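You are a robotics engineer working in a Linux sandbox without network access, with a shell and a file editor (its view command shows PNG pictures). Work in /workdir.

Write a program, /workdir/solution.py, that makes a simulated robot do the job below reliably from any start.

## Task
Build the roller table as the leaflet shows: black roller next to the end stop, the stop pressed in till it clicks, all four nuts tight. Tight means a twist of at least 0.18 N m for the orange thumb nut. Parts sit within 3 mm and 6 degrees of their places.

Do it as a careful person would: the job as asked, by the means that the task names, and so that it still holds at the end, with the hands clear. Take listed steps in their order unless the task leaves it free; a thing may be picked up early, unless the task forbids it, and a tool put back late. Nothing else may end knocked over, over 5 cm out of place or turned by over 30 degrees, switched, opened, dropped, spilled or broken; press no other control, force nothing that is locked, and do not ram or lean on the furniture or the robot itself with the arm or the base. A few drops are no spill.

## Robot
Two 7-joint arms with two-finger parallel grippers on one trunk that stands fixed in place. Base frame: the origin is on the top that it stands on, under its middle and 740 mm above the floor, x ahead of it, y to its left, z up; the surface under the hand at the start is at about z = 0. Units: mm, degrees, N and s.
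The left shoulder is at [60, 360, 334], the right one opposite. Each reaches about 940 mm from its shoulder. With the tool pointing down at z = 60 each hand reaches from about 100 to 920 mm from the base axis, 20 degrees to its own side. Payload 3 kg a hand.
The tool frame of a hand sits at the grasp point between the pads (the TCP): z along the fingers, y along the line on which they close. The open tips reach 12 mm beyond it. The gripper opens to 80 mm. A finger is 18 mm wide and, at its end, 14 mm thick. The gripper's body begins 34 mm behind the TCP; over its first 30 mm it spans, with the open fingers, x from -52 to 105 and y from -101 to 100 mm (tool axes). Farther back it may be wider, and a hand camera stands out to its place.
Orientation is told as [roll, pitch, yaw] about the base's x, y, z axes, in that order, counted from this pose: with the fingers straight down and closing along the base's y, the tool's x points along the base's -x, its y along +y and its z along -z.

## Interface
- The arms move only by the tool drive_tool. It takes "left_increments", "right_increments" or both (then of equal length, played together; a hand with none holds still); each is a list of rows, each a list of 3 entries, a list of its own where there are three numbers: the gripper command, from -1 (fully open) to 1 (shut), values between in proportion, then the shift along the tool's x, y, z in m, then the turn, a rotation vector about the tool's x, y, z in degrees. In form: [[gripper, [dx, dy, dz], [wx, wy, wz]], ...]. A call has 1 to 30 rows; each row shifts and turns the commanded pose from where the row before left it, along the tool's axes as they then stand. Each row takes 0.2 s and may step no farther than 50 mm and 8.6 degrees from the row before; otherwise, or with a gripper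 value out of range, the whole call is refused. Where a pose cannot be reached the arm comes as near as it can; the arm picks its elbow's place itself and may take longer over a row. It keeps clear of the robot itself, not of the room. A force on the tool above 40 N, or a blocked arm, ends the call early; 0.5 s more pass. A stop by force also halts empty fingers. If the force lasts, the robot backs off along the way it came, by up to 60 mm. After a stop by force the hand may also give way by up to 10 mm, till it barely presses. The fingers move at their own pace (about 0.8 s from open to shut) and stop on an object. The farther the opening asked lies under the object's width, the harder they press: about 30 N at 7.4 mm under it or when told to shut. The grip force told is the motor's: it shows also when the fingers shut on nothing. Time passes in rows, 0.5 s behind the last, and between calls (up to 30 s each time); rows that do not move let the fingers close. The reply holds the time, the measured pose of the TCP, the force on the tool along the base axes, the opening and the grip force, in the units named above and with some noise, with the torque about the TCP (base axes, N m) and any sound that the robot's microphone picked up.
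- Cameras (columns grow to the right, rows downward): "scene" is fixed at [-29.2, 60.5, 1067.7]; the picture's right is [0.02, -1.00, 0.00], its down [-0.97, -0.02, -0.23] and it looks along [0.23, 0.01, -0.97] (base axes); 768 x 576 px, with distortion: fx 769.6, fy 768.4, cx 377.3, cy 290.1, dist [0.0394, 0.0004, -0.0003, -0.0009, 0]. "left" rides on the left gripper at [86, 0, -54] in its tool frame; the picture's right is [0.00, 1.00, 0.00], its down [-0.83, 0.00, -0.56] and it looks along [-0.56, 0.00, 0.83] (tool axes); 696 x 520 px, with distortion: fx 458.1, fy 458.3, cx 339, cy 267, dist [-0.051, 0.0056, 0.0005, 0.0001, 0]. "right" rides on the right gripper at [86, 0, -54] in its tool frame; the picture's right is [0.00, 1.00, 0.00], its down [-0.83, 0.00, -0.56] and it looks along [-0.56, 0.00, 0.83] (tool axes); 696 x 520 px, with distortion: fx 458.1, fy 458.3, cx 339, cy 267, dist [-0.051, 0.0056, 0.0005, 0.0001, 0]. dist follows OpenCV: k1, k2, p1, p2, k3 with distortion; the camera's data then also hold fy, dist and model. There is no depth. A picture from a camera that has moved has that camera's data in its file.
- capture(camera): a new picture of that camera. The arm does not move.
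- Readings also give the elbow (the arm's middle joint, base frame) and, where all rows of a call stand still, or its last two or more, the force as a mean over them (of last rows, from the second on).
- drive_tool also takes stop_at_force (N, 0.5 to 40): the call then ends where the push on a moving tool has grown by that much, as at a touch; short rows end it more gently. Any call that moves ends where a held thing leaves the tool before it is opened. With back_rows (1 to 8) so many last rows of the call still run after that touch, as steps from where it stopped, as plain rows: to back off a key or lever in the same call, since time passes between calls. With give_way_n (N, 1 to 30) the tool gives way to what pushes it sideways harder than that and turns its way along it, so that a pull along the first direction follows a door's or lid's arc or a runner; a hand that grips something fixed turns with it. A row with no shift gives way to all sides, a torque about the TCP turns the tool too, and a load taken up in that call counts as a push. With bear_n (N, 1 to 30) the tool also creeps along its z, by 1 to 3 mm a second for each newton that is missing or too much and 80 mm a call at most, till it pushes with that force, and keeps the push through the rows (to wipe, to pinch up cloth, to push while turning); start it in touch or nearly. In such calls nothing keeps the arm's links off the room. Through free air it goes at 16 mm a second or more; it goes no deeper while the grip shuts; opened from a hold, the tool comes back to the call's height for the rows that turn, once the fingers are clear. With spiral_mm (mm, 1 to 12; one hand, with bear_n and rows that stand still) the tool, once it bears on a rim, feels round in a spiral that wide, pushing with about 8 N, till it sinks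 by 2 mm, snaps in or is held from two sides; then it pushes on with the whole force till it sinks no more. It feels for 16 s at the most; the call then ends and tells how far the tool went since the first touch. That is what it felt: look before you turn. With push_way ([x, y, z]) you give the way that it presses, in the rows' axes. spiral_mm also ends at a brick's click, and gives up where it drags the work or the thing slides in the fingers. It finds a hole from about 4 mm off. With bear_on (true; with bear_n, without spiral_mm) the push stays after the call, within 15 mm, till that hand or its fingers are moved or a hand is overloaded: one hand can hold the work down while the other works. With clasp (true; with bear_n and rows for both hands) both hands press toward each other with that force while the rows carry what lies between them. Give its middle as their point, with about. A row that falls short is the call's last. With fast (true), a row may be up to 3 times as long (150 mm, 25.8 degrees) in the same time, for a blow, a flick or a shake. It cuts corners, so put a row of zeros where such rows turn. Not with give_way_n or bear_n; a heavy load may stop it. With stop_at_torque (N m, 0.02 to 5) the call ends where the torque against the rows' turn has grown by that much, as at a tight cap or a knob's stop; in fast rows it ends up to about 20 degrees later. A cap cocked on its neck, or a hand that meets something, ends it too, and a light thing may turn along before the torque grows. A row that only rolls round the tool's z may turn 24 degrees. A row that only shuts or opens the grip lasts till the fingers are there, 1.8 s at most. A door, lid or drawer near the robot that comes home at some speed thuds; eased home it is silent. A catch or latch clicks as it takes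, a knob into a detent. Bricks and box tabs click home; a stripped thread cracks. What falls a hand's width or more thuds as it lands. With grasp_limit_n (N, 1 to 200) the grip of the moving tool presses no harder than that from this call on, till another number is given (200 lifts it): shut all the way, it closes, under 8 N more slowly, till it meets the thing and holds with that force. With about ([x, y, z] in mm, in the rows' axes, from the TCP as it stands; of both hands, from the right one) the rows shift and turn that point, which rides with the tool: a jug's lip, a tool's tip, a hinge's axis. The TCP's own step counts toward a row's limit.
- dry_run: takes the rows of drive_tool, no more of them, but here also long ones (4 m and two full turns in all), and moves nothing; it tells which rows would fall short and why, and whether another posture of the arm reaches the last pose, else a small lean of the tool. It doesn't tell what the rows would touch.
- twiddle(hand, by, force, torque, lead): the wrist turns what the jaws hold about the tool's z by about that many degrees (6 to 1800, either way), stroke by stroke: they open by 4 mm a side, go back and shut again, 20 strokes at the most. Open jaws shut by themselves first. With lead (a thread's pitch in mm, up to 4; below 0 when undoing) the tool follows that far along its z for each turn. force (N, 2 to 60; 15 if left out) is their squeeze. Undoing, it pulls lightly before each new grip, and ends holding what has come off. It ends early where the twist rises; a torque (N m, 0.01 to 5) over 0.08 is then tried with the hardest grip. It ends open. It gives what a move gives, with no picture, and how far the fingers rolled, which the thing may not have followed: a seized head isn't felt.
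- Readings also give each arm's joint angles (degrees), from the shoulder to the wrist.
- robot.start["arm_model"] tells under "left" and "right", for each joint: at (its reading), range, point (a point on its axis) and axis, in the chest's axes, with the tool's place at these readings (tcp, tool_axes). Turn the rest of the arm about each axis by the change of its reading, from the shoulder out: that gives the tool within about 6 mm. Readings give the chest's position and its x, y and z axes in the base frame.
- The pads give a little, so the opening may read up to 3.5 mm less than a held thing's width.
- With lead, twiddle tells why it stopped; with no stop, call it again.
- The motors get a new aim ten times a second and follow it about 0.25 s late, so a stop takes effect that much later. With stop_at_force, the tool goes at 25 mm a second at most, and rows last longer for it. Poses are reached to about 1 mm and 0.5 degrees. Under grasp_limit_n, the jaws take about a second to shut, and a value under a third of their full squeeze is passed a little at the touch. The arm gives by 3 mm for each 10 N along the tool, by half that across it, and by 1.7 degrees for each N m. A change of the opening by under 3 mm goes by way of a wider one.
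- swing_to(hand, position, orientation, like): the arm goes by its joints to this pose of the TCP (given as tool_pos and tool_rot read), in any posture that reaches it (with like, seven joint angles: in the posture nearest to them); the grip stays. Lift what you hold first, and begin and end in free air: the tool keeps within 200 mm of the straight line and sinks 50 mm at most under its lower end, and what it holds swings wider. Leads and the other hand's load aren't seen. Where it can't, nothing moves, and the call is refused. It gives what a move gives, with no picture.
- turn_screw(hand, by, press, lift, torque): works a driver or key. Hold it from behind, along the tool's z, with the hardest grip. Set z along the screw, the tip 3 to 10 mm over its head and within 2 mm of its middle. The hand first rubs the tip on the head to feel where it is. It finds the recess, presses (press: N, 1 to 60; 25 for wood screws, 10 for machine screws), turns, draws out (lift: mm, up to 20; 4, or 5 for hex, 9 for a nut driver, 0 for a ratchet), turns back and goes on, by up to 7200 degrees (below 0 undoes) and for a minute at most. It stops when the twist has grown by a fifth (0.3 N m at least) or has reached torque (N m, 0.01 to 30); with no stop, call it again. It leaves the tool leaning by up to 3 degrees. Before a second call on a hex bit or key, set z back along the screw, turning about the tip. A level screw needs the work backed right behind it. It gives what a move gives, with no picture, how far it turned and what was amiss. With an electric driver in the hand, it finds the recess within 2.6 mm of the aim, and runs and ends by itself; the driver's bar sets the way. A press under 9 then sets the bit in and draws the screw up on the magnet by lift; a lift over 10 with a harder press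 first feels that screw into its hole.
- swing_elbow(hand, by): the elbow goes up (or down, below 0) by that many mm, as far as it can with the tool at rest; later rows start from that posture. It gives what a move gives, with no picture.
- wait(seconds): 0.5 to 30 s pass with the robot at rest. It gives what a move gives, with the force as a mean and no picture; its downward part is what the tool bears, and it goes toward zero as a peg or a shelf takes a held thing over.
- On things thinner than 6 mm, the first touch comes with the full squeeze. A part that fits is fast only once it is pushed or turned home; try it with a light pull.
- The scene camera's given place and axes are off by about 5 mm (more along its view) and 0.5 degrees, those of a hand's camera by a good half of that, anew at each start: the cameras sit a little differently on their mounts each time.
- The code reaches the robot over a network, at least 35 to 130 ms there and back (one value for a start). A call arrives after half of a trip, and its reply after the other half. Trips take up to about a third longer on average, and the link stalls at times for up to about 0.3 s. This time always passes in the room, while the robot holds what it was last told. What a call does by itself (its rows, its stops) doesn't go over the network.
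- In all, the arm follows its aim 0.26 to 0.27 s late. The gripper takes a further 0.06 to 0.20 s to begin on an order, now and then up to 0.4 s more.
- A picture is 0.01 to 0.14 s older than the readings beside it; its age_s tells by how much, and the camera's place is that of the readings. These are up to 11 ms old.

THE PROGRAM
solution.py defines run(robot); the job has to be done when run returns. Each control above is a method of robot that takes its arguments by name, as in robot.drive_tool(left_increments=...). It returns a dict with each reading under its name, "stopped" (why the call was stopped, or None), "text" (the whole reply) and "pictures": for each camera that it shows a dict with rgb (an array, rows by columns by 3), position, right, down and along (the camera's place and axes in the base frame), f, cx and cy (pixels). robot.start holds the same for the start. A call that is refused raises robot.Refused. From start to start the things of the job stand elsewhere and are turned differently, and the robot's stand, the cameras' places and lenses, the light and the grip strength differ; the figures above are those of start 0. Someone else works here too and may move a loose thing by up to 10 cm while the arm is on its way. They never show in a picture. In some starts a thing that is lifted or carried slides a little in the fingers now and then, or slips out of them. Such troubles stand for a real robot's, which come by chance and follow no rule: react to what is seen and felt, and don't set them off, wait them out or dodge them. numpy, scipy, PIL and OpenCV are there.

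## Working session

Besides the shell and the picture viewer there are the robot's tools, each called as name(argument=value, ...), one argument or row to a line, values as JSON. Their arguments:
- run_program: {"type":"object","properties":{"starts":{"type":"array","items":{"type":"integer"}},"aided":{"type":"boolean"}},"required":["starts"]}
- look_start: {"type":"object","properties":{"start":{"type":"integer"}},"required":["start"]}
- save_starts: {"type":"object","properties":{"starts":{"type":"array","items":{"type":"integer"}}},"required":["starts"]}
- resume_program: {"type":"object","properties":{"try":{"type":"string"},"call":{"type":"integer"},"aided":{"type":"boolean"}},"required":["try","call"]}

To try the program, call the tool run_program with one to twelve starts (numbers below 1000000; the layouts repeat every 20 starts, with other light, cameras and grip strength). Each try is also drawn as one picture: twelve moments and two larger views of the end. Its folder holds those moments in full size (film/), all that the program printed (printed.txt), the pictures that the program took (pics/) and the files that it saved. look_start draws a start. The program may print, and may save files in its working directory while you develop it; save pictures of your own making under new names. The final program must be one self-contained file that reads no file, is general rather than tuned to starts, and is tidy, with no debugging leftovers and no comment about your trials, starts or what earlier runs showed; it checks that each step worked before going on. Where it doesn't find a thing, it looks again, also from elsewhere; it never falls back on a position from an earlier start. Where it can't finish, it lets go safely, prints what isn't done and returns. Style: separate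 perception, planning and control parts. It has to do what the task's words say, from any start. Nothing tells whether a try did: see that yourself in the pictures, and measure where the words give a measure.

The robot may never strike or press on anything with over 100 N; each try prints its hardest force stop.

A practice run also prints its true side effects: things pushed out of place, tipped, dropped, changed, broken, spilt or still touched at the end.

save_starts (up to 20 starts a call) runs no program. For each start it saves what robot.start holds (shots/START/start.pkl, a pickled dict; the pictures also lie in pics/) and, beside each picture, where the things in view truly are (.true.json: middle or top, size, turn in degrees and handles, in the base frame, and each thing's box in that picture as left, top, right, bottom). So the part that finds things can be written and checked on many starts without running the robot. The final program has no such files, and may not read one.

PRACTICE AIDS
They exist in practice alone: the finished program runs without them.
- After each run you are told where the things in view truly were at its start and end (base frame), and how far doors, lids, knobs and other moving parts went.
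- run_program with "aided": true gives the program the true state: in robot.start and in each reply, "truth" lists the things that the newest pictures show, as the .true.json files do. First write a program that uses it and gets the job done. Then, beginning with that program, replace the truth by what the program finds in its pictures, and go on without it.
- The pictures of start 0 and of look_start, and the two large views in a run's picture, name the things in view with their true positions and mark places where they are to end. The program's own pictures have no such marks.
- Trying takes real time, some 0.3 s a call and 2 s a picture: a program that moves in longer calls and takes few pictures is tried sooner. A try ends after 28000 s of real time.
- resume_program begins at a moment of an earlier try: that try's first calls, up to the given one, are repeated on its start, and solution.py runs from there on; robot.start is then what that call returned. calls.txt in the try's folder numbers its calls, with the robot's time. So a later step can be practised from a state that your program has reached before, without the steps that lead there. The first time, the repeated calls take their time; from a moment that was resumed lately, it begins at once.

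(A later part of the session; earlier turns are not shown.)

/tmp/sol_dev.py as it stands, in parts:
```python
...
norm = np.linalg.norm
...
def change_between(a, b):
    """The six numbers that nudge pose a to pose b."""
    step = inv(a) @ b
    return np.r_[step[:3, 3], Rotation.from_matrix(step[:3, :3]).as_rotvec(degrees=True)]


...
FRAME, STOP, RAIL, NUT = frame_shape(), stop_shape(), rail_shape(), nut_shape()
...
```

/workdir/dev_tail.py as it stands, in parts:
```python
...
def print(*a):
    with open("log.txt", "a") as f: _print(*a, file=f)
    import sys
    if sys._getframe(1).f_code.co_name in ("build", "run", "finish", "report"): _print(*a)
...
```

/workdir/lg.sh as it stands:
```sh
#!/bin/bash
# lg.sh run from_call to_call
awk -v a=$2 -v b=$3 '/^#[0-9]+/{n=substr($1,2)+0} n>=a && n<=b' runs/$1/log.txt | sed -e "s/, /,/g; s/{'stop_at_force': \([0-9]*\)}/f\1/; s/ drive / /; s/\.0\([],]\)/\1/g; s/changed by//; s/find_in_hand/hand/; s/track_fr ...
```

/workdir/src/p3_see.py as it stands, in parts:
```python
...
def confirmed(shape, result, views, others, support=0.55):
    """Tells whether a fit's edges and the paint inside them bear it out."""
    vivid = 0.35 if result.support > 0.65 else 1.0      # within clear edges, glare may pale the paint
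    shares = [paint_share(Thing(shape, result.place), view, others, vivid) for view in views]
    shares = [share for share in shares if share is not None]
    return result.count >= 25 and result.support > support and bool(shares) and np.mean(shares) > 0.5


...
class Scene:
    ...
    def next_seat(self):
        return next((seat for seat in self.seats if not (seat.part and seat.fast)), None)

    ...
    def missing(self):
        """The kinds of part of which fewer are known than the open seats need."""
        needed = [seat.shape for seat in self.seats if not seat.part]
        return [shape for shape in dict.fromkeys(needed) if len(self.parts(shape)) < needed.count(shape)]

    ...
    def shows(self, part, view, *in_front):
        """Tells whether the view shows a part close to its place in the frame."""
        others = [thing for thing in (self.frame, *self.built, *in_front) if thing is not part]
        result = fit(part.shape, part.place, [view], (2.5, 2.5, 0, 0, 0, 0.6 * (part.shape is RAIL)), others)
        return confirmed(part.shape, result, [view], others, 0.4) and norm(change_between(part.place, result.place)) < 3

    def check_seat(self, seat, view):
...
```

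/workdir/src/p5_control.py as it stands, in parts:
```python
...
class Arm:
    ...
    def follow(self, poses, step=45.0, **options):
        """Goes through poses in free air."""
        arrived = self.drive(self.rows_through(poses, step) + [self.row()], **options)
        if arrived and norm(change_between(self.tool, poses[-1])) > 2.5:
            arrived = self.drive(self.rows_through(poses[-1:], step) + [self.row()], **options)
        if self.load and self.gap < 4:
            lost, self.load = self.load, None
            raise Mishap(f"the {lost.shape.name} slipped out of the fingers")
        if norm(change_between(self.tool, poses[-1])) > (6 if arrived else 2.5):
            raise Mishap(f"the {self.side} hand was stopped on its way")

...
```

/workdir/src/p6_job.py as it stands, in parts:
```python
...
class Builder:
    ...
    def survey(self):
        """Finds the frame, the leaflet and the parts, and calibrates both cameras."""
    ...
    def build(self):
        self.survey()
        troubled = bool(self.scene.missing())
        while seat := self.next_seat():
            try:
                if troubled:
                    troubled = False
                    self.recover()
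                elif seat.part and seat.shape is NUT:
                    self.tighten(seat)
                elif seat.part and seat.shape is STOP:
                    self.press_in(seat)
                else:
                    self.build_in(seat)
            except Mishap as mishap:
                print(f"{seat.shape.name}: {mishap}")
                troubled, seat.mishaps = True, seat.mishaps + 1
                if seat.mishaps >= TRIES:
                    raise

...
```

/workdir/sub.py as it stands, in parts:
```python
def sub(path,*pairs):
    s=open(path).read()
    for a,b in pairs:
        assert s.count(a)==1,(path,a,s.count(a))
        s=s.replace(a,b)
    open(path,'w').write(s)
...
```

run_program(
  starts=[63,64,65,66,67,68,69,70,71,72,73,74],
)

```text
start 63: the program ran to its end; ended at 1046 s after 534 calls; force stops 0; side effects: none; picture: runs/038_start63/film.png
truly, at the start (base frame, mm): roller table frame middle [256.0, 143.0, 36.0], turned -85.0 degrees; silver roller middle [257.0, 424.0, 21.0], turned -88.0 degrees; silver roller middle [260.0, 360.0, 21.0], turned -88.0 degrees; silver roller middle [230.0, -76.0, 21.0], turned -90.0 degrees; black brake roller middle [230.0, -136.0, 21.0], turned -90.0 degrees; purple guide rail middle [321.0, 459.0, 14.0], turned -88.0 degrees; purple guide rail middle [329.0, -176.0, 14.0], turned -90.0 degrees; orange thumb nut middle [205.0, -231.0, 16.0], turned -90.0 degrees; orange thumb nut middle [205.0, -286.0, 16.0], turned -90.0 degrees; orange thumb nut middle [261.0, -231.0, 16.0], turned -90.0 degrees; orange thumb nut middle [261.0, -286.0, 16.0], turned -90.0 degrees; pink end stop middle [233.0, -182.0, 33.0], turned -90.0 degrees; leaflet middle [497.0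, 226.0, 133.0], turned -96.0 degrees; right parts board of the roller table middle [263.0, -176.0, 8.0], turned -90.0 degrees; left parts board of the roller table middle [255.0, 456.0, 8.0], turned -88.0 degrees
truly, at the end (base frame, mm): roller table frame middle [255.0, 139.0, 36.0], turned -85.0 degrees; silver roller middle [245.0, 252.0, 41.0], turned -86.0 degrees; silver roller middle [249.0, 212.0, 41.0], turned -86.0 degrees; silver roller middle [253.0, 173.0, 41.0], turned -86.0 degrees; silver roller middle [255.0, 133.0, 41.0], turned -85.0 degrees; silver roller middle [258.0, 93.0, 41.0], turned -86.0 degrees; black brake roller middle [261.0, 53.0, 41.0], turned -85.0 degrees; purple guide rail middle [298.0, 156.0, 56.0], turned -85.0 degrees; purple guide rail middle [209.0, 149.0, 56.0], turned -86.0 degrees; orange thumb nut middle [291.0, 236.0, 69.0], turned -97.0 degrees; orange thumb nut middle [216.0, 70.0, 69.0], turned -115.0 degrees; orange thumb nut middle [304.0, 76.0, 69.0], turned -117.0 degrees; orange thumb nut middle [204.0, 229.0, 69.0], turned -109.0 degrees; pink end stop middle [265.0, 11.0, 55.0], turned -85.0 degrees; left parts board of the roller table middle [255.0, 456.0, 8.0], turned -88.0 degrees; green cloth middle [458.0, -706.0, 15.0]
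The roller table is built.

start 64: the program ran to its end; ended at 1117 s after 535 calls; force stops 0; side effects: none; picture: runs/038_start64/film.png
truly, at the start (base frame, mm): roller table frame middle [265.0, 123.0, 36.0], turned -93.0 degrees; silver roller middle [288.0, 544.0, 21.0], turned -100.0 degrees; silver roller middle [278.0, 481.0, 21.0], turned -100.0 degrees; silver roller middle [267.0, 418.0, 21.0], turned -100.0 degrees; silver roller middle [256.0, 355.0, 21.0], turned -100.0 degrees; silver roller middle [246.0, -76.0, 21.0], turned -92.0 degrees; black brake roller middle [244.0, -136.0, 21.0], turned -92.0 degrees; purple guide rail middle [337.0, 438.0, 14.0], turned -100.0 degrees; purple guide rail middle [341.0, -180.0, 14.0], turned -92.0 degrees; orange thumb nut middle [216.0, -230.0, 16.0], turned -92.0 degrees; orange thumb nut middle [214.0, -285.0, 16.0], turned -92.0 degrees; orange thumb nut middle [272.0, -232.0, 16.0], turned -92.0 degrees; orange thumb nut middle [270.0, -287.0, 16.0], turned -92.0 degrees; pink end stop middle [245.0, -182.0, 33.0], turned -92.0 degrees; leaflet middle [505.0, 78.0, 133.0], turned -92.0 degrees; left parts board of the roller table middle [272.0, 450.0, 8.0], turned -100.0 degrees
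truly, at the end (base frame, mm): roller table frame middle [264.0, 115.0, 36.0], turned -93.0 degrees; silver roller middle [270.0, 229.0, 41.0], turned -93.0 degrees; silver roller middle [268.0, 189.0, 41.0], turned -93.0 degrees; silver roller middle [267.0, 149.0, 41.0], turned -93.0 degrees; silver roller middle [264.0, 110.0, 41.0], turned -93.0 degrees; silver roller middle [262.0, 70.0, 41.0], turned -93.0 degrees; black brake roller middle [261.0, 30.0, 41.0], turned -93.0 degrees; purple guide rail middle [309.0, 128.0, 56.0], turned -93.0 degrees; purple guide rail middle [222.0, 131.0, 56.0], turned -93.0 degrees; orange thumb nut middle [313.0, 207.0, 69.0], turned -132.0 degrees; orange thumb nut middle [217.0, 52.0, 69.0], turned -35.0 degrees; orange thumb nut middle [305.0, 47.0, 69.0], turned -124.0 degrees; orange thumb nut middle [225.0, 212.0, 69.0], turned -118.0 degrees; pink end stop middle [258.0, -12.0, 55.0], turned -93.0 degrees; left parts board of the roller table middle [272.0, 450.0, 8.0], turned -100.0 degrees; green cloth middle [458.0, -706.0, 15.0]
nut: the nut is no longer where it was
The roller table is built.

start 65: the program ran to its end; ended at 1175 s after 564 calls; force stops 0; side effects: none; picture: runs/038_start65/film.png
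truly, at the start (base frame, mm): roller table frame middle [265.0, 136.0, 36.0], turned -86.0 degrees; silver roller middle [289.0, 538.0, 21.0], turned -93.0 degrees; silver roller middle [285.0, 474.0, 21.0], turned -93.0 degrees; silver roller middle [282.0, 410.0, 21.0], turned -93.0 degrees; silver roller middle [279.0, 346.0, 21.0], turned -93.0 degrees; silver roller middle [238.0, -76.0, 21.0], turned -88.0 degrees; black brake roller middle [240.0, -136.0, 21.0], turned -88.0 degrees; purple guide rail middle [350.0, 439.0, 14.0], turned -93.0 degrees; purple guide rail middle [341.0, -172.0, 14.0], turned -88.0 degrees; orange thumb nut middle [219.0, -232.0, 16.0], turned -88.0 degrees; orange thumb nut middle [222.0, -287.0, 16.0], turned -88.0 degrees; orange thumb nut middle [275.0, -229.0, 16.0], turned -88.0 degrees; orange thumb nut middle [277.0, -284.0, 16.0], turned -88.0 degrees; pink end stop middle [245.0, -182.0, 33.0], turned -88.0 degrees; leaflet middle [522.0, 118.0, 133.0], turned -94.0 degrees; second window handle middle [779.0, -394.0, 607.0], turned to 0.0 degrees (shut 0.0, open 90.0)
truly, at the end (base frame, mm): roller table frame middle [264.0, 130.0, 36.0], turned -87.0 degrees; silver roller middle [257.0, 243.0, 41.0], turned -86.0 degrees; silver roller middle [259.0, 203.0, 41.0], turned -86.0 degrees; silver roller middle [261.0, 164.0, 41.0], turned -87.0 degrees; silver roller middle [265.0, 124.0, 41.0], turned -87.0 degrees; silver roller middle [266.0, 84.0, 41.0], turned -87.0 degrees; black brake roller middle [269.0, 44.0, 41.0], turned -86.0 degrees; purple guide rail middle [308.0, 147.0, 56.0], turned -87.0 degrees; purple guide rail middle [219.0, 141.0, 56.0], turned -86.0 degrees; orange thumb nut middle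 [302.0, 226.0, 69.0], turned -114.0 degrees; orange thumb nut middle [224.0, 61.0, 69.0], turned -131.0 degrees; orange thumb nut middle [312.0, 66.0, 69.0], turned -115.0 degrees; orange thumb nut middle [214.0, 221.0, 69.0], turned -122.0 degrees; pink end stop middle [272.0, 2.0, 55.0], turned -87.0 degrees; left parts board of the roller table middle [284.0, 443.0, 8.0], turned -93.0 degrees; green cloth middle [458.0, -706.0, 15.0]
truly, parts that move: second window handle turns from 0 (shut) to 90 (open) degrees: 0 at the start, 0 to 0 on the way, 0 at the end
nut: the nut is no longer where it was
The roller table is built.

start 66: the program ran to its end; ended at 1116 s after 573 calls; force stops 0; side effects: none; picture: runs/038_start66/film.png
truly, at the start (base frame, mm): roller table frame middle [310.0, 143.0, 36.0], turned -94.0 degrees; silver roller middle [283.0, 543.0, 21.0], turned -87.0 degrees; silver roller middle [286.0, 479.0, 21.0], turned -87.0 degrees; silver roller middle [289.0, 416.0, 21.0], turned -87.0 degrees; silver roller middle [292.0, 352.0, 21.0], turned -87.0 degrees; silver roller middle [230.0, -76.0, 21.0], turned -90.0 degrees; black brake roller middle [230.0, -136.0, 21.0], turned -90.0 degrees; purple guide rail middle [353.0, 450.0, 14.0], turned -87.0 degrees; purple guide rail middle [329.0, -176.0, 14.0], turned -90.0 degrees; orange thumb nut middle [205.0, -231.0, 16.0], turned -90.0 degrees; orange thumb nut middle [205.0, -286.0, 16.0], turned -90.0 degrees; orange thumb nut middle [261.0, -231.0, 16.0], turned -90.0 degrees; orange thumb nut middle [261.0, -286.0, 16.0], turned -90.0 degrees; pink end stop middle [233.0, -182.0, 33.0], turned -90.0 degrees; leaflet middle [502.0, 85.0, 133.0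], turned -89.0 degrees; right parts board of the roller table middle [263.0, -176.0, 8.0], turned -90.0 degrees
truly, at the end (base frame, mm): roller table frame middle [309.0, 137.0, 36.0], turned -94.0 degrees; silver roller middle [318.0, 250.0, 41.0], turned -95.0 degrees; silver roller middle [315.0, 210.0, 41.0], turned -95.0 degrees; silver roller middle [312.0, 170.0, 41.0], turned -95.0 degrees; silver roller middle [309.0, 131.0, 41.0], turned -95.0 degrees; silver roller middle [305.0, 91.0, 41.0], turned -94.0 degrees; black brake roller middle [301.0, 52.0, 41.0], turned -94.0 degrees; purple guide rail middle [354.0, 147.0, 56.0], turned -95.0 degrees; purple guide rail middle [266.0, 155.0, 56.0], turned -94.0 degrees; orange thumb nut middle [360.0, 227.0, 69.0], turned -137.0 degrees; orange thumb nut middle [272.0, 234.0, 69.0], turned -118.0 degrees; orange thumb nut middle [348.0, 68.0, 69.0], turned -132.0 degrees; orange thumb nut middle [260.0, 74.0, 69.0], turned -123.0 degrees; pink end stop middle [299.0, 9.0, 55.0], turned -95.0 degrees; left parts board of the roller table middle [287.0, 447.0, 8.0], turned -87.0 degrees; green cloth middle [458.0, -706.0, 15.0]
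truly, parts that move: second window handle turns from 0 (shut) to 90 (open) degrees: 0 at the start, 0 to 0 on the way, 0 at the end
The roller table is built.

start 67: the program ran to its end; ended at 1144 s after 538 calls; force stops 0; side effects: none; picture: runs/038_start67/film.png
truly, at the start (base frame, mm): roller table frame middle [265.0, 136.0, 36.0], turned -98.0 degrees; silver roller middle [246.0, 541.0, 21.0], turned -89.0 degrees; silver roller middle [247.0, 477.0, 21.0], turned -89.0 degrees; silver roller middle [248.0, 413.0, 21.0], turned -89.0 degrees; silver roller middle [249.0, 349.0, 21.0], turned -89.0 degrees; silver roller middle [230.0, -76.0, 21.0], turned -90.0 degrees; black brake roller middle [230.0, -136.0, 21.0], turned -90.0 degrees; purple guide rail middle [314.0, 446.0, 14.0], turned -89.0 degrees; purple guide rail middle [329.0, -176.0, 14.0], turned -90.0 degrees; orange thumb nut middle [205.0, -231.0, 16.0], turned -90.0 degrees; orange thumb nut middle [205.0, -286.0, 16.0], turned -90.0 degrees; orange thumb nut middle [261.0, -231.0, 16.0], turned -90.0 degrees; orange thumb nut middle [261.0, -286.0, 16.0], turned -90.0 degrees; pink end stop middle [233.0, -182.0, 33.0], turned -90.0 degrees; leaflet middle [533.0, 97.0, 133.0], turned -93.0 degrees; right parts board of the roller table middle [263.0, -176.0, 8.0], turned -90.0 degrees
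truly, at the end (base frame, mm): roller table frame middle [263.0, 131.0, 36.0], turned -98.0 degrees; silver roller middle [279.0, 244.0, 41.0], turned -98.0 degrees; silver roller middle [273.0, 204.0, 41.0], turned -98.0 degrees; silver roller middle [268.0, 165.0, 41.0], turned -98.0 degrees; silver roller middle [263.0, 125.0, 41.0], turned -98.0 degrees; silver roller middle [258.0, 86.0, 41.0], turned -98.0 degrees; black brake roller middle [252.0, 46.0, 41.0], turned -98.0 degrees; purple guide rail middle [309.0, 140.0, 56.0], turned -97.0 degrees; purple guide rail middle [222.0, 151.0, 56.0], turned -97.0 degrees; orange thumb nut middle [319.0, 218.0, 69.0], turned -89.0 degrees; orange thumb nut middle [211.0, 71.0, 69.0], turned -114.0 degrees; orange thumb nut middle [298.0, 60.0, 69.0], turned -113.0 degrees; orange thumb nut middle [232.0, 230.0, 69.0], turned -120.0 degrees; pink end stop middle [246.0, 4.0, 55.0], turned -98.0 degrees; green cloth middle [458.0, -706.0, 15.0]; left parts board of the roller table middle [247.0, 446.0, 8.0], turned -89.0 degrees
silver roller: the fingers have no good hold on the silver roller
The roller table is built.

start 68: the program ran to its end; ended at 1050 s after 497 calls; force stops 0; side effects: none; picture: runs/038_start68/film.png
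truly, at the start (base frame, mm): roller table frame middle [296.0, 133.0, 36.0], turned -104.0 degrees; silver roller middle [252.0, 547.0, 21.0], turned -86.0 degrees; silver roller middle [256.0, 484.0, 21.0], turned -86.0 degrees; silver roller middle [260.0, 420.0, 21.0], turned -86.0 degrees; silver roller middle [264.0, 356.0, 21.0], turned -86.0 degrees; silver roller middle [230.0, -76.0, 21.0], turned -90.0 degrees; black brake roller middle [230.0, -136.0, 21.0], turned -90.0 degrees; purple guide rail middle [324.0, 456.0, 14.0], turned -86.0 degrees; purple guide rail middle [329.0, -176.0, 14.0], turned -90.0 degrees; orange thumb nut middle [205.0, -231.0, 16.0], turned -90.0 degrees; orange thumb nut middle [205.0, -286.0, 16.0], turned -90.0 degrees; orange thumb nut middle [261.0, -231.0, 16.0], turned -90.0 degrees; orange thumb nut middle [261.0, -286.0, 16.0], turned -90.0 degrees; pink end stop middle [233.0, -182.0, 33.0], turned -90.0 degrees; leaflet middle [517.0, 216.0, 133.0], turned -88.0 degrees; right parts board of the roller table middle [263.0, -176.0, 8.0], turned -90.0 degrees
truly, at the end (base frame, mm): roller table frame middle [295.0, 130.0, 36.0], turned -104.0 degrees; silver roller middle [323.0, 240.0, 41.0], turned -104.0 degrees; silver roller middle [314.0, 201.0, 41.0], turned -104.0 degrees; silver roller middle [303.0, 163.0, 41.0], turned -104.0 degrees; silver roller middle [294.0, 124.0, 41.0], turned -104.0 degrees; silver roller middle [283.0, 86.0, 41.0], turned -104.0 degrees; black brake roller middle [274.0, 46.0, 41.0], turned -104.0 degrees; purple guide rail middle [256.0, 154.0, 56.0], turned 76.0 degrees; purple guide rail middle [341.0, 132.0, 56.0], turned -104.0 degrees; orange thumb nut middle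 [360.0, 210.0, 69.0], turned -156.0 degrees; orange thumb nut middle [275.0, 232.0, 69.0], turned -124.0 degrees; orange thumb nut middle [321.0, 55.0, 69.0], turned -113.0 degrees; orange thumb nut middle [236.0, 77.0, 69.0], turned -120.0 degrees; pink end stop middle [263.0, 6.0, 55.0], turned -104.0 degrees; left parts board of the roller table middle [258.0, 451.0, 8.0], turned -86.0 degrees; green cloth middle [458.0, -706.0, 15.0]
The roller table is built.

start 69: the program ran to its end; ended at 1240 s after 596 calls; force stops 0; side effects: none; picture: runs/038_start69/film.png
truly, at the start (base frame, mm): roller table frame middle [272.0, 133.0, 36.0], turned -79.0 degrees; silver roller middle [300.0, 553.0, 21.0], turned -93.0 degrees; silver roller middle [297.0, 489.0, 21.0], turned -93.0 degrees; silver roller middle [294.0, 425.0, 21.0], turned -93.0 degrees; silver roller middle [291.0, 361.0, 21.0], turned -93.0 degrees; silver roller middle [230.0, -76.0, 21.0], turned -90.0 degrees; black brake roller middle [230.0, -136.0, 21.0], turned -90.0 degrees; purple guide rail middle [361.0, 454.0, 14.0], turned -93.0 degrees; purple guide rail middle [329.0, -176.0, 14.0], turned -90.0 degrees; orange thumb nut middle [205.0, -231.0, 16.0], turned -90.0 degrees; orange thumb nut middle [205.0, -286.0, 16.0], turned -90.0 degrees; orange thumb nut middle [261.0, -231.0, 16.0], turned -90.0 degrees; orange thumb nut middle [261.0, -286.0, 16.0], turned -90.0 degrees; pink end stop middle [233.0, -182.0, 33.0], turned -90.0 degrees; leaflet middle [508.0, 17.0, 133.0], turned -98.0 degrees; second window handle middle [779.0, -393.0, 607.0], turned to 0.0 degrees (shut 0.0, open 90.0)
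truly, at the end (base frame, mm): roller table frame middle [270.0, 129.0, 36.0], turned -79.0 degrees; silver roller middle [248.0, 241.0, 41.0], turned -79.0 degrees; silver roller middle [256.0, 201.0, 41.0], turned -79.0 degrees; silver roller middle [263.0, 162.0, 41.0], turned -79.0 degrees; silver roller middle [271.0, 123.0, 41.0], turned -79.0 degrees; silver roller middle [279.0, 84.0, 41.0], turned -79.0 degrees; black brake roller middle [286.0, 44.0, 41.0], turned -79.0 degrees; purple guide rail middle [310.0, 151.0, 56.0], turned -79.0 degrees; purple guide rail middle [225.0, 134.0, 56.0], turned -79.0 degrees; orange thumb nut middle [296.0, 229.0, 69.0], turned -43.0 degrees; orange thumb nut middle [209.0, 213.0, 69.0], turned -4.0 degrees; orange thumb nut middle [326.0, 72.0, 69.0], turned -129.0 degrees; orange thumb nut middle [239.0, 56.0, 69.0], turned -21.0 degrees; pink end stop middle [294.0, 3.0, 55.0], turned -79.0 degrees; left parts board of the roller table middle [295.0, 459.0, 8.0], turned -93.0 degrees; green cloth middle [458.0, -706.0, 15.0]
truly, parts that move: second window handle turns from 0 (shut) to 90 (open) degrees: 0 at the start, 0 to 0 on the way, 0 at the end
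silver roller: the left hand has no clear way
rail: the rail is no longer where it was
The roller table is built.

start 70: the program ran to its end; ended at 1176 s after 592 calls; force stops 0; side effects: none; picture: runs/038_start70/film.png
truly, at the start (base frame, mm): roller table frame middle [258.0, 140.0, 36.0], turned -93.0 degrees; silver roller middle [273.0, 545.0, 21.0], turned -96.0 degrees; silver roller middle [266.0, 482.0, 21.0], turned -96.0 degrees; silver roller middle [259.0, 418.0, 21.0], turned -96.0 degrees; silver roller middle [252.0, 355.0, 21.0], turned -96.0 degrees; silver roller middle [230.0, -76.0, 21.0], turned -90.0 degrees; black brake roller middle [230.0, -136.0, 21.0], turned -90.0 degrees; purple guide rail middle [328.0, 443.0, 14.0], turned -96.0 degrees; purple guide rail middle [329.0, -176.0, 14.0], turned -90.0 degrees; orange thumb nut middle [205.0, -231.0, 16.0], turned -90.0 degrees; orange thumb nut middle [205.0, -286.0, 16.0], turned -90.0 degrees; orange thumb nut middle [261.0, -231.0, 16.0], turned -90.0 degrees; orange thumb nut middle [261.0, -286.0, 16.0], turned -90.0 degrees; pink end stop middle [233.0, -182.0, 33.0], turned -90.0 degrees; leaflet middle [514.0, 212.0, 133.0], turned -86.0 degrees; right parts board of the roller table middle [263.0, -176.0, 8.0], turned -90.0 degrees
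truly, at the end (base frame, mm): roller table frame middle [257.0, 132.0, 36.0], turned -94.0 degrees; silver roller middle [264.0, 246.0, 41.0], turned -94.0 degrees; silver roller middle [261.0, 206.0, 41.0], turned -94.0 degrees; silver roller middle [259.0, 166.0, 41.0], turned -94.0 degrees; silver roller middle [256.0, 127.0, 41.0], turned -94.0 degrees; silver roller middle [253.0, 87.0, 41.0], turned -94.0 degrees; black brake roller middle [251.0, 47.0, 41.0], turned -93.0 degrees; purple guide rail middle [301.0, 144.0, 56.0], turned -94.0 degrees; purple guide rail middle [213.0, 150.0, 56.0], turned -94.0 degrees; orange thumb nut middle [307.0, 224.0, 69.0], turned -128.0 degrees; orange thumb nut middle [209.0, 69.0, 69.0], turned -119.0 degrees; orange thumb nut middle [297.0, 64.0, 69.0], turned -123.0 degrees; orange thumb nut middle [219.0, 229.0, 69.0], turned -136.0 degrees; pink end stop middle [249.0, 5.0, 55.0], turned -94.0 degrees; left parts board of the roller table middle [263.0, 452.0, 8.0], turned -96.0 degrees; green cloth middle [458.0, -706.0, 15.0]
silver roller: the fingers have no good hold on the silver roller
silver roller: the silver roller is no longer where it was
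nut: the nut slipped out of the fingers
The roller table is built.

start 71: the program ran to its end; ended at 1148 s after 525 calls; force stops 0; side effects: none; picture: runs/038_start71/film.png
truly, at the start (base frame, mm): roller table frame middle [303.0, 131.0, 36.0], turned -98.0 degrees; silver roller middle [273.0, 427.0, 21.0], turned -85.0 degrees; silver roller middle [279.0, 364.0, 21.0], turned -85.0 degrees; silver roller middle [230.0, -76.0, 21.0], turned -90.0 degrees; black brake roller middle [230.0, -136.0, 21.0], turned -90.0 degrees; purple guide rail middle [336.0, 465.0, 14.0], turned -85.0 degrees; purple guide rail middle [329.0, -176.0, 14.0], turned -90.0 degrees; orange thumb nut middle [205.0, -231.0, 16.0], turned -90.0 degrees; orange thumb nut middle [205.0, -286.0, 16.0], turned -90.0 degrees; orange thumb nut middle [261.0, -231.0, 16.0], turned -90.0 degrees; orange thumb nut middle [261.0, -286.0, 16.0], turned -90.0 degrees; pink end stop middle [233.0, -182.0, 33.0], turned -90.0 degrees; leaflet middle [543.0, 140.0, 133.0], turned -93.0 degrees; right parts board of the roller table middle [263.0, -176.0, 8.0], turned -90.0 degrees
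truly, at the end (base frame, mm): roller table frame middle [300.0, 127.0, 36.0], turned -98.0 degrees; silver roller middle [317.0, 240.0, 41.0], turned -98.0 degrees; silver roller middle [311.0, 200.0, 41.0], turned -98.0 degrees; silver roller middle [306.0, 160.0, 41.0], turned -98.0 degrees; silver roller middle [299.0, 121.0, 41.0], turned -98.0 degrees; silver roller middle [294.0, 82.0, 41.0], turned -98.0 degrees; black brake roller middle [288.0, 42.0, 41.0], turned -98.0 degrees; purple guide rail middle [259.0, 147.0, 56.0], turned -98.0 degrees; purple guide rail middle [346.0, 135.0, 56.0], turned -98.0 degrees; orange thumb nut middle [357.0, 214.0, 69.0], turned -115.0 degrees; orange thumb nut middle [270.0, 226.0, 69.0], turned -125.0 degrees; orange thumb nut middle [334.0, 56.0, 69.0], turned -116.0 degrees; orange thumb nut middle [247.0, 68.0, 69.0], turned -116.0 degrees; pink end stop middle [282.0, 0.0, 55.0], turned -98.0 degrees; left parts board of the roller table middle [270.0, 461.0, 8.0], turned -85.0 degrees; green cloth middle [458.0, -706.0, 15.0]
nut: the nut is no longer where it was
The roller table is built.

start 72: the program ran to its end; ended at 1122 s after 533 calls; force stops 0; side effects: none; picture: runs/038_start72/film.png
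truly, at the start (base frame, mm): roller table frame middle [280.0, 127.0, 36.0], turned -85.0 degrees; silver roller middle [250.0, 480.0, 21.0], turned -76.0 degrees; silver roller middle [266.0, 417.0, 21.0], turned -76.0 degrees; silver roller middle [281.0, 355.0, 21.0], turned -76.0 degrees; silver roller middle [230.0, -76.0, 21.0], turned -90.0 degrees; black brake roller middle [230.0, -136.0, 21.0], turned -90.0 degrees; purple guide rail middle [322.0, 464.0, 14.0], turned -76.0 degrees; purple guide rail middle [329.0, -176.0, 14.0], turned -90.0 degrees; orange thumb nut middle [205.0, -231.0, 16.0], turned -90.0 degrees; orange thumb nut middle [205.0, -286.0, 16.0], turned -90.0 degrees; orange thumb nut middle [261.0, -231.0, 16.0], turned -90.0 degrees; orange thumb nut middle [261.0, -286.0, 16.0], turned -90.0 degrees; pink end stop middle [233.0, -182.0, 33.0], turned -90.0 degrees; leaflet middle [504.0, 232.0, 133.0], turned -93.0 degrees; right parts board of the roller table middle [263.0, -176.0, 8.0], turned -90.0 degrees
truly, at the end (base frame, mm): roller table frame middle [280.0, 125.0, 36.0], turned -85.0 degrees; silver roller middle [270.0, 239.0, 41.0], turned -85.0 degrees; silver roller middle [273.0, 198.0, 41.0], turned -85.0 degrees; silver roller middle [277.0, 159.0, 41.0], turned -85.0 degrees; silver roller middle [281.0, 119.0, 41.0], turned -85.0 degrees; silver roller middle [283.0, 79.0, 41.0], turned -85.0 degrees; black brake roller middle [287.0, 39.0, 41.0], turned -85.0 degrees; purple guide rail middle [322.0, 143.0, 56.0], turned -85.0 degrees; purple guide rail middle [235.0, 135.0, 56.0], turned -85.0 degrees; orange thumb nut middle [315.0, 222.0, 69.0], turned -120.0 degrees; orange thumb nut middle [228.0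, 215.0, 69.0], turned -111.0 degrees; orange thumb nut middle [329.0, 63.0, 69.0], turned -123.0 degrees; orange thumb nut middle [242.0, 55.0, 69.0], turned -125.0 degrees; pink end stop middle [291.0, -3.0, 55.0], turned -85.0 degrees; left parts board of the roller table middle [258.0, 448.0, 8.0], turned -76.0 degrees; green cloth middle [458.0, -706.0, 15.0]
rail: the right hand was stopped on its way
nut: the nut slipped out of the fingers
nut: the nut does not show in its place
The roller table is built.

start 73: the program ran to its end; ended at 1002 s after 490 calls; force stops 0; side effects: none; picture: runs/038_start73/film.png
truly, at the start (base frame, mm): roller table frame middle [296.0, 140.0, 36.0], turned -87.0 degrees; silver roller middle [263.0, 540.0, 21.0], turned -90.0 degrees; silver roller middle [263.0, 476.0, 21.0], turned -90.0 degrees; silver roller middle [263.0, 412.0, 21.0], turned -90.0 degrees; silver roller middle [263.0, 348.0, 21.0], turned -90.0 degrees; silver roller middle [230.0, -76.0, 21.0], turned -90.0 degrees; black brake roller middle [230.0, -136.0, 21.0], turned -90.0 degrees; purple guide rail middle [329.0, 444.0, 14.0], turned -90.0 degrees; purple guide rail middle [329.0, -176.0, 14.0], turned -90.0 degrees; orange thumb nut middle [205.0, -231.0, 16.0], turned -90.0 degrees; orange thumb nut middle [205.0, -286.0, 16.0], turned -90.0 degrees; orange thumb nut middle [261.0, -231.0, 16.0], turned -90.0 degrees; orange thumb nut middle [261.0, -286.0, 16.0], turned -90.0 degrees; pink end stop middle [233.0, -182.0, 33.0], turned -90.0 degrees; leaflet middle [541.0, 139.0, 133.0], turned -91.0 degrees; right parts board of the roller table middle [263.0, -176.0, 8.0], turned -90.0 degrees
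truly, at the end (base frame, mm): roller table frame middle [296.0, 137.0, 36.0], turned -87.0 degrees; silver roller middle [291.0, 252.0, 41.0], turned -87.0 degrees; silver roller middle [293.0, 211.0, 41.0], turned -87.0 degrees; silver roller middle [295.0, 171.0, 41.0], turned -87.0 degrees; silver roller middle [297.0, 132.0, 41.0], turned -87.0 degrees; silver roller middle [298.0, 92.0, 41.0], turned -87.0 degrees; black brake roller middle [301.0, 52.0, 41.0], turned -87.0 degrees; purple guide rail middle [339.0, 154.0, 56.0], turned -87.0 degrees; purple guide rail middle [252.0, 149.0, 56.0], turned -87.0 degrees; orange thumb nut middle [335.0, 233.0, 69.0], turned -120.0 degrees; orange thumb nut middle [248.0, 229.0, 69.0], turned -116.0 degrees; orange thumb nut middle [343.0, 74.0, 69.0], turned -122.0 degrees; orange thumb nut middle [255.0, 69.0, 69.0], turned -123.0 degrees; pink end stop middle [302.0, 10.0, 55.0], turned -87.0 degrees; left parts board of the roller table middle [263.0, 443.0, 8.0], turned -90.0 degrees; green cloth middle [458.0, -706.0, 15.0]
The roller table is built.

start 74: the program ran to its end; ended at 1035 s after 495 calls; force stops 0; side effects: none; picture: runs/038_start74/film.png
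truly, at the start (base frame, mm): roller table frame middle [278.0, 133.0, 36.0], turned -86.0 degrees; silver roller middle [259.0, 545.0, 21.0], turned -91.0 degrees; silver roller middle [258.0, 481.0, 21.0], turned -91.0 degrees; silver roller middle [258.0, 417.0, 21.0], turned -91.0 degrees; silver roller middle [257.0, 353.0, 21.0], turned -91.0 degrees; silver roller middle [230.0, -76.0, 21.0], turned -90.0 degrees; black brake roller middle [230.0, -136.0, 21.0], turned -90.0 degrees; purple guide rail middle [324.0, 449.0, 14.0], turned -91.0 degrees; purple guide rail middle [329.0, -176.0, 14.0], turned -90.0 degrees; orange thumb nut middle [205.0, -231.0, 16.0], turned -90.0 degrees; orange thumb nut middle [205.0, -286.0, 16.0], turned -90.0 degrees; orange thumb nut middle [261.0, -231.0, 16.0], turned -90.0 degrees; orange thumb nut middle [261.0, -286.0, 16.0], turned -90.0 degrees; pink end stop middle [233.0, -182.0, 33.0], turned -90.0 degrees; leaflet middle [514.0, 247.0, 133.0], turned -98.0 degrees
truly, at the end (base frame, mm): roller table frame middle [276.0, 128.0, 36.0], turned -87.0 degrees; silver roller middle [269.0, 242.0, 41.0], turned -87.0 degrees; silver roller middle [274.0, 162.0, 41.0], turned -87.0 degrees; silver roller middle [276.0, 122.0, 41.0], turned -87.0 degrees; silver roller middle [272.0, 201.0, 41.0], turned -87.0 degrees; silver roller middle [279.0, 82.0, 41.0], turned -87.0 degrees; black brake roller middle [281.0, 42.0, 41.0], turned -87.0 degrees; purple guide rail middle [319.0, 144.0, 56.0], turned -87.0 degrees; purple guide rail middle [231.0, 140.0, 56.0], turned -87.0 degrees; orange thumb nut middle [314.0, 224.0, 69.0], turned -89.0 degrees; orange thumb nut middle [227.0, 219.0, 69.0], turned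 -111.0 degrees; orange thumb nut middle [324.0, 64.0, 69.0], turned -117.0 degrees; orange thumb nut middle [236.0, 59.0, 69.0], turned -119.0 degrees; pink end stop middle [283.0, 0.0, 55.0], turned -87.0 degrees; left parts board of the roller table middle [258.0, 449.0, 8.0], turned -91.0 degrees; green cloth middle [458.0, -706.0, 15.0]
The roller table is built.
```

```bash
cd /workdir; cat > nuts2.py <<'EOF'
import re,sys,numpy as np
for run in sys.argv[1:]:
    on=False; print(run)
    for l in open(f'runs/{run}/log.txt'):
        if l.startswith('== '):
            if on: print(f'   at {pos} turned {tot:.0f} z {z}:',''.join(tw))
            on=l.startswith('== tighten'); tot=0; tw=[]; last=None
        m=re.match(r'#(\d+) \S+ (\w+) [lr](\d+) (.*?)\[(.*?), (.*?), (.*?)\] \[.*?, .*?, (.*?)\] F .* T (\S+) gap (\S+) q \[.*?\](.*)',l)
        if not(on and m): continue
        n,kind,rows,opt,x,y,zz,yaw,T,gap,rest=m.groups(); yaw=float(yaw)
        if float(gap)<27.5:
            pos=(round(float(x)),round(float(y))); z=zz
            if last is not None and rows!='1':
                d=(last-yaw+10)%360-10; tot+=d
                if 'torque' in opt:
                    if 'row' in rest: tw.append(f' S{tot:.0f}:')
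                else: tw.append(f'{float(T)*100:.0f},')
        last=yaw
    if on: print(f'   at {pos} turned {tot:.0f} z {z}:',''.join(tw))
EOF
python nuts2.py 038_start69 038_start64 037_start44 037_start52 038_start67 038_start74 038_start63
```

```text
038_start69
   at (327, 72) turned 2109 z 77.5:  S2065:3,3,-1,9,10,7,20,11,22,19,24,26,25,36,38,
   at (297, 230) turned 2083 z 77.2:  S2060:15,20,11,23,21,27,33,32,
   at (240, 56) turned 2097 z 77.4:  S2068:13,13,14,16,19,30,20,36,32,46,
   at (209, 212) turned 2110 z 76.6:  S2068:5,7,15,17,8,9,-1,20,17,20,20,34,32,31,
038_start64
   at (305, 49) turned 2105 z 76.9:  S2070:7,8,15,5,19,20,19,4,25,35,19,40,
   at (313, 208) turned 2116 z 75.9:  S2063:10,12,11,5,16,17,14,13,26,10,19,11,-8,-11,-5,28,33,37,
   at (218, 52) turned 2117 z 75.8:  S2061:5,11,14,14,19,23,18,21,23,24,17,9,-3,3,-4,25,27,31,42,
   at (225, 211) turned 2126 z 76.3:  S2079:5,7,16,20,18,11,4,4,-6,5,21,21,13,24,38,34,
037_start44
   at (305, 54) turned 2115 z 76.2:  S2065:9,6,-1,9,-1,-7,9,13,19,14,19,20,21,33,24,33,36,
   at (314, 213) turned 2110 z 76.2:  S2066:7,14,-4,-4,-6,11,5,22,18,23,27,19,34,28,40,
   at (216, 58) turned 2105 z 76.7:  S2076:19,10,14,12,18,25,20,27,27,42,
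   at (224, 217) turned 2113 z 76.0:  S2069:7,7,10,14,6,3,0,-10,16,12,20,27,24,33,34,
037_start52
   at (331, 64) turned 2122 z 76.4:  S2062:7,12,20,20,15,26,24,34,28,27,27,18,17,11,14,13,10,5,2,5,
   at (316, 224) turned 2130 z 76.2:  S2071:9,12,18,16,12,17,16,16,10,9,4,3,-2,-9,-5,20,30,23,27,40,
   at (243, 56) turned 2096 z 76.4:  S2066:8,18,20,22,21,23,26,27,30,36,
   at (228, 214) turned 2118 z 76.3:  S2089:13,14,18,13,17,15,28,23,32,37,
038_start67
   at (299, 60) turned 2094 z 76.3:  S2067:15,18,18,16,20,21,29,33,33,
   at (320, 218) turned 2118 z 76.7:  S2059:17,5,10,11,22,23,22,16,4,10,12,11,9,4,-3,-8,20,28,33,34,
   at (212, 71) turned 2108 z 75.9:  S2078:16,18,13,21,24,20,23,27,38,46,
   at (232, 230) turned 2142 z 76.1:  S2074:6,14,15,13,16,22,24,14,21,18,21,20,20,16,13,-1,-2,-6,27,34, S2134:40,38,45,
038_start74
   at (325, 65) turned 2097 z 76.0:  S2068:4,10,2,17,16,18,13,31,23,40,
   at (316, 224) turned 2073 z 76.2:  S2050:15,10,17,16,20,31,31,34,
   at (237, 58) turned 2112 z 76.2:  S2055:7,9,11,15,20,24,18,24,24,18,13,7,1,-1,-7,18,28,31,31,
   at (227, 219) turned 2097 z 76.7:  S2071:8,10,15,17,20,18,25,25,40,
038_start63
   at (305, 77) turned 2139 z 77.3:  S2080:13,8,18,11,14,14,23,22,20,13,10,9,8,0,2,-5,12,25,23,35,
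   at (292, 237) turned 2098 z 76.3:  S2066:13,20,14,11,27,21,23,20,39,27,31,
   at (217, 70) turned 2108 z 76.5:  S2072:8,5,8,20,20,21,23,25,25,25,36,37,
   at (204, 229) turned 2209 z 76.2:  S2189:6,10,16,8,19,23,30,
```

```bash
cd /workdir && python sm2.py 038_start67 038_start69 038_start70 038_start72 | grep -B1 -A2 '!' | grep -v "^--" | cut -c1-200
```

```text
50 black R t-10 x9 l16 hand(0.1,0.1,-0.1,-0|0.66) h-0.3
64 silver R t15 x23 l4 !71 fingers have no good hold on silver roller
71 recover
90 silver L t25 x19 l8 hand(-0.3,0.1,2.7,-0|0.8) h6.8 h0.6 fr(1.8,-0.3,0.2|0.96,250)
441 nut R t30 x2 l0 R t0 x0 l0 hand(0.5,0.0,0.0,2|0.64) fr(0.0,0.3,-0.2|0.83,41) h5.8 T fr(0.5,-0.5,0.3|1.0,23)
472 tighten  straddle right 282.0 !538 The roller table is built.
##### 038_start69

53 black R t-10 x9 l16 hand(0.1,0.0,-0.3,-0|0.7) h1.3
70 silver L t0 x0 l14 !81 left hand has no clear way
81 recover hand(-0.3,-0.1,0.0,0|0.73)
101 silver L t10 x18 l8 hand(-0.6,-0.1,1.1,0|0.75) h4.9
183 rail L t15 x-3 l0 hand(0.1,-0.1,0.0,0|0.77) h20.0 h2.4
199 rail R t15 x-75 l0 !204 rail is no longer where it was
204 recover
217 rail R t15 x-75 l0 hand(-0.0,0.0,1.2,-1|0.79) h1.4
474 nut R t40 x2 l0 R t0 x0 l0 hand(0.4,0.0,-0.0,1|0.64) fr(1.1,-0.5,-0.5|0.64,25) h6.1 T
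505 tighten  fr(0.3,-0.6,-0.6|0.89,36) straddle right 126.0 !596 The roller table is built.
##### 038_start70

66 silver R t15 x23 l4 hand(-0.5,0.0,0.5,1|0.68) h8.6 h-0.3 fr(1.3,0.0,0.0|0.95,264)
84 silver L t25 x19 l0 !95 fingers have no good hold on silver roller
95 recover
104 silver L t25 x19 l0 !108 silver roller is no longer where it was
108 recover
115 silver L t40 x19 l0 hand(0.1,0.3,1.1,-0|0.7) h10.5 h0.5 fr(1.7,0.1,-0.1|0.85,311)
322 tighten  straddle right 300.0
377 nut R t40 x2 l0 !386 nut slipped out of fingers
386 recover
400 nut R t0 x0 l0 hand(-0.1,0.0,-0.0,2|0.66) fr(0.3,-0.1,-0.3|0.97,36) h6.0 T
462 nut R t30 x2 l0 R t0 x0 l0 hand(0.0,-0.1,-2.2,2|0.67) fr(1.5,-0.4,-0.5|0.73,41) h5.8 T fr(-0.2,-0.5,0.6|0.69,32)
492 tighten  fr(0.3,-0.2,-0.8|0.7,40) straddle right 114.0 !592 The roller table is built.
##### 038_start72

156 rail L t25 x-2 l0 hand(0.2,0.0,0.6,-0|0.66) h0.7
170 rail R t10 x-3 l0 !176 right hand was stopped on its way
176 recover
188 rail R t10 x-3 l0 hand(0.3,-0.1,0.4,-0|0.78) h0.1 fr(0.0,-0.1,0.1|1.0,6) fr(0.0,-0.1,0.1|1.0,6)
307 tighten  straddle right 306.0
351 nut R t30 x2 l0 !361 nut slipped out of fingers
361 recover
375 nut R t0 x0 l0 hand(-0.1,-0.1,0.0,4|0.69) fr(2.2,0.1,0.0|0.89,37) h9.0 h6.2 T !393 nut does not show in its place
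393 recover
398 tighten  straddle right 306.0
446 nut R t40 x2 l0 R t0 x0 l0 hand(0.5,-0.1,0.0,1|0.72) fr(0.7,-1.6,-0.9|0.84,43) h9.2 h6.0 T fr(-0.6,1.0,0.9|0.88,25)
478 tighten  straddle right 294.0 !533 The roller table is built.
```

```bash
cd /workdir && ./lg.sh 038_start67 65 71 170; echo; ./lg.sh 038_start69 71 81 170; echo; ./lg.sh 038_start70 90 108 150 | grep -v "refit \(nut\|rail\)"; echo; ./lg.sh 038_start72 172 176 170; echo; ./lg.sh 038_start72 388 393 170
```

```text
#65 dry every row is in reach
   plan (0,'right',7.7,[230,-76,21],[23.2,0,9.4],[0,15,0],[60,0,41],4,(25,-4.5),[-0,15,-180]) 42
#66 150.1 r13  [193,-76.2,78] [0,15.1,-179.9] F [0,0.4,0.1] T 0.01 gap 42.1 q [7,167,-52]  
#67 look
   fit refit silver [0.57,-0.73,-0,0,-0,-0.03] 0.93 132
#68 153.6 r13 f6 [207.9,-77.3,31.2] [0,15.1,-179.9] F [0.2,-0.3,0] T 0.03 gap 42.1 q [5,158,-31]  
#69 154.8 r1  [207.9,-77.2,31.3] [0,15.1,-179.9] F [0.4,0.3,1] T 0.0 gap 23.4 q [5,158,-31]  
#70 156.2 r4  [207.3,-76.2,43.1] [0,15.1,-179.9] F [0.3,-0.7,1.3] T 0.0 gap 17.0 q [5,160,-36]  
#71 157.5 r1  [207.2,-76.3,43] [0,15.1,-179.9] F [0.2,0.4,-0.1] T -0.01 gap 41.9 q [5,160,-36]  
silver: the fingers have no good hold on the silver roller
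== recover

#71 148.8 r30  [464.5,-331.4,311.2] [20.6,20.7,72.7] F [-1.1,0.5,-0.7] T 0.01 gap 27.5 q [-16,126,-57]  
#72 152.4 r15  [381.1,-540.2,339.1] [0.2,34.6,0.1] F [-0.6,-0.6,-0.3] T 0.0 gap 27.5 q [-31,128,-15]  
#73 dry every row is in reach
   plan (0,'left',0.3,[230,-76,21],[0,0,7.5],[0,0,0],[60,0,41],14,(25,-4.5),[-0,-0,0]) 82
#74 158.2 l23  [231.7,-76.3,80] [-0.1,-0.2,0.5] F [-0.3,0.3,0.2] T 0.03 gap 42.1 q [25,142,84]  
#75 159.2 l2  [229.5,-75.3,79.1] [-0.1,-0.2,0] F [1.1,0.4,0.5] T 0.02 gap 42.1 q [25,143,84]  
#76 look
   fit refit silver [0.32,-1.75,-0,0,0,0.14] 0.91 148
#77 163.0 l15 f6 [228.9,-78,26.3] [0.2,0.1,0] F [-0.9,-0.6,0.2] T 0.0 gap 42.1 q [18,140,89]  
#78 164.0 l2 f6 [230.3,-77.6,29.9] [0.1,0.1,0.5] F [0.3,0.4,-0.1] T 0.0 gap 42.1 q [18,140,89]  
#79 165.8 l1  [230.3,-77.6,29.9] [0.1,0.1,0.5] F [-0.3,-0.4,-0.2] T -0.01 gap 23.4 q [18,140,89]  
#80 166.9 l3  [231.5,-76.9,41.5] [0.2,0.1,0.5] F [0.3,-0.5,0.1] T 0.02 gap 23.4 q [20,140,88]  
== insert
#81 169.6 l7  [229,-76.4,100.6] [0.2,0.2,0.5] F [-0.3,-0.9,-0.8] T 0.01 gap 23.4 q [28,143,80]  
silver: the left hand has no clear way
== recover
== put_down

#90 look
   fit refit silver [0.46,0.6,-0,0,-0,-0.09] 0.89 132
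#91 194.3 l15 f6 [272.5,351.2,32.6] [-0.1,25,-6.6] F [0.2,-0.4,0.3] T 0.01 gap 42.0 q [0,170,-0]  
#92 195.3 l2 f6 [269.9,353.3,31.2] [-0.1,24.9,-6.6] F [-0.2,0.2,0.4] T -0.01 gap 42.0 q [-0,171,-0]  
#93 196.5 l1  [270,353.4,31.3] [0,25,-6.2] F [0.1,1.2,0.3] T -0.03 gap 24.1 q [-0,171,-0]  
#94 197.7 l3  [270.4,353.4,43] [-0.1,24.9,-6.1] F [0,0.8,3.2] T 0.02 gap 18.9 q [-0,171,-1]  
#95 198.9 l1  [270.4,353.4,42.9] [-0.1,24.9,-6.1] F [0.2,0.2,0.2] T 0.0 gap 41.8 q [-0,171,-1]  
silver: the fingers have no good hold on the silver roller
== recover
#96 199.9 l1  [270.4,353.4,42.9] [-0.1,24.9,-6.2] F [1.3,0.3,-0.3] T 0.01 gap 45.8 q [-0,171,-1]  
#97 201.9 l7  [282,352,83.3] [-0.1,24.9,-6.1] F [-0.3,0.1,-0.4] T 0.02 gap 45.8 q [0,171,-2]  
#98 204.8 l11  [350,290,339.2] [0.1,34.3,-0.1] F [0.3,0.1,0] T -0.02 gap 79.7 q [3,138,8]  
#99 look
   fit frame [-0.77,0.21,0,0,0,0.15] 0.76 518
   fit refit silver [0.52,-0.65,-0,-0,-0,0.09] 0.95 129
   fit refit silver [0.34,-0.71,-0,0,0,0.11] 0.98 130
   fit refit silver [0.54,-0.74,-0,0,-0,0.23] 0.95 130
== inspect
#100 210.5 l10  [293.7,355.1,147.4] [0.1,34,-0.2] F [-0.3,0.6,0.6] T 0.0 gap 79.7 q [-1,162,1]  
#101 look
#102 212.8 l8  [248.8,357.7,280.1] [-0.1,25.1,0.1] F [0.7,-0.5,0.4] T 0.01 gap 79.7 q [-1,166,1]  
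#103 213.8 l2  [251.9,357,278.5] [-0.1,25.1,0.1] F [0.1,-0.1,-0.4] T 0.01 gap 79.7 q [-1,165,1]  
#104 look
   stray silver [252,356,19] -> ([253.2,355.3,21.9],[-0,0,1],174) 3
   scene fra:259,154,0/-93 lea:418,206,0/-86 rai:330,-176,14/90 nut:205,-286,18/44 nut:206,-231,18/44 nut:261,-286,18/45 nut:262,-231,18/44 rai:329,44
== build_in silver
#105 dry every row is in reach
   plan (0,'left',10,[253,355,22],[19,0,10.2],[0,25,0],[20,0,41],0,(25,-4.5),[-13,24,-12]) 6
#106 226.1 l10  [296.3,364,74.3] [-12.8,24.4,-11.9] F [0.1,-0.1,-0.2] T 0.01 gap 41.9 q [-8,167,-21]  
#107 227.1 l2  [294.5,362.7,76.5] [-13.3,24.2,-12.1] F [0.1,-0.1,0] T 0.0 gap 41.9 q [-8,167,-22]  
#108 look
   fit refit silver [-5.19,-0.01,-0,-0,-0,-0.27] 0.28 134
silver: the silver roller is no longer where it was
== recover

#172 dry every row is in reach
   plan (0,'right',1,[329,-175,14],[-3.2,0,9.9],[0,10,0],[0,-44,56],0,(18,-3.5),[0,10,90]) 14
#173 349.9 r17  [328.4,-169.5,75.7] [0,10.2,90.2] F [-0.6,0.1,-0.6] T 0.03 gap 39.8 q [0,163,-33]  
#174 350.9 r2  [328.7,-170.9,72.5] [0.2,9.7,90.2] F [0.4,-0.4,0.4] T 0.01 gap 39.8 q [0,164,-33]  
#175 look
   fit refit rail [-0.92,-0.19,0,0,0,0.13] 0.89 112
#176 354.3 r13 f6 [330.5,-179.2,21.6] [0.2,9.7,90.2] F [-0.1,0.1,0] T 0.01 gap 39.8 q [-6,161,-24] row 13: touch 
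rail: the right hand was stopped on its way
== recover

#388 811.9 r5 {'bear_n': 4,'spiral_mm': 3.5} [241.7,55.8,81.8] [0.2,-4.4,169.7] F [0.1,-0.6,0.3] T 0.02 gap 24.7 q [-3,145,-115] row 5: it sank and bears again,or is held
   height 6.19
#389 815.5 r15 {'bear_n': 4} [242.5,56.5,80.9] [0,-4.6,69.6] F [2.5,0.8,2] T 0.02 gap 23.7 q [-20,148,-18]  
#390 817.0 r11 f7 [242.5,56.5,80.9] [0,-4.6,69.7] F [3.2,4.1,-1.2] T -0.01 gap 23.7 q [-20,148,-18] row 4: touch 
   held True
#391 818.9 r1  [242.5,56.6,80.9] [0.1,-4.6,69.7] F [0.2,-0.9,0.6] T -0.01 gap 32.5 q [-20,148,-19]  
#392 821.1 r8  [240.7,53.3,121.6] [0,-4.6,69.7] F [0.6,0.3,-0.2] T 0.01 gap 32.5 q [-26,150,-10]  
#393 look
   fit frame [0.9,-0.27,0,-0,0,0.23] 0.89 106
   fit shows nut [-3.06,0.14,-0,-0,-0,0] 0.85 96
   fit shows nut [-1.54,-0.53,-0,0,-0,0] 0.27 95
   fit shows nut [-0.11,-1.52,-0,0,-0,0] 0.36 95
nut: the nut does not show in its place
== recover
```

```bash
cd /workdir && cp -r src src_038 && cat > v.py <<'EOF'
from sub import sub,between
sub('src/p3_see.py',('''        return confirmed(part.shape, result, [view], others, 0.4) and norm(change_between(part.place, result.place)) < 3
''','''        close = norm(change_between(part.place, result.place)) < (4.5 if part.shape is NUT else 3)
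        return close and confirmed(part.shape, result, [view], others, 0.4)
'''))
sub('src/p5_control.py',('''        if arrived and norm(change_between(self.tool, poses[-1])) > 2.5:
''','''        if 2.5 < norm(change_between(self.tool, poses[-1])) < (np.inf if arrived else 4):
'''))
sub('src/p6_job.py',('''        self.survey()
        troubled = bool(self.scene.missing())
        while seat := self.next_seat():
            try:
                if troubled:
''','''        surveyed = troubled = False
        while seat := self.next_seat():
            try:
                if not surveyed:
                    self.survey()
                    surveyed, troubled = True, bool(self.scene.missing())
                elif troubled:
'''))
EOF
python v.py; ./mkdev.sh; awk 'length>120' src/*.py
```

```text
(no output)
```

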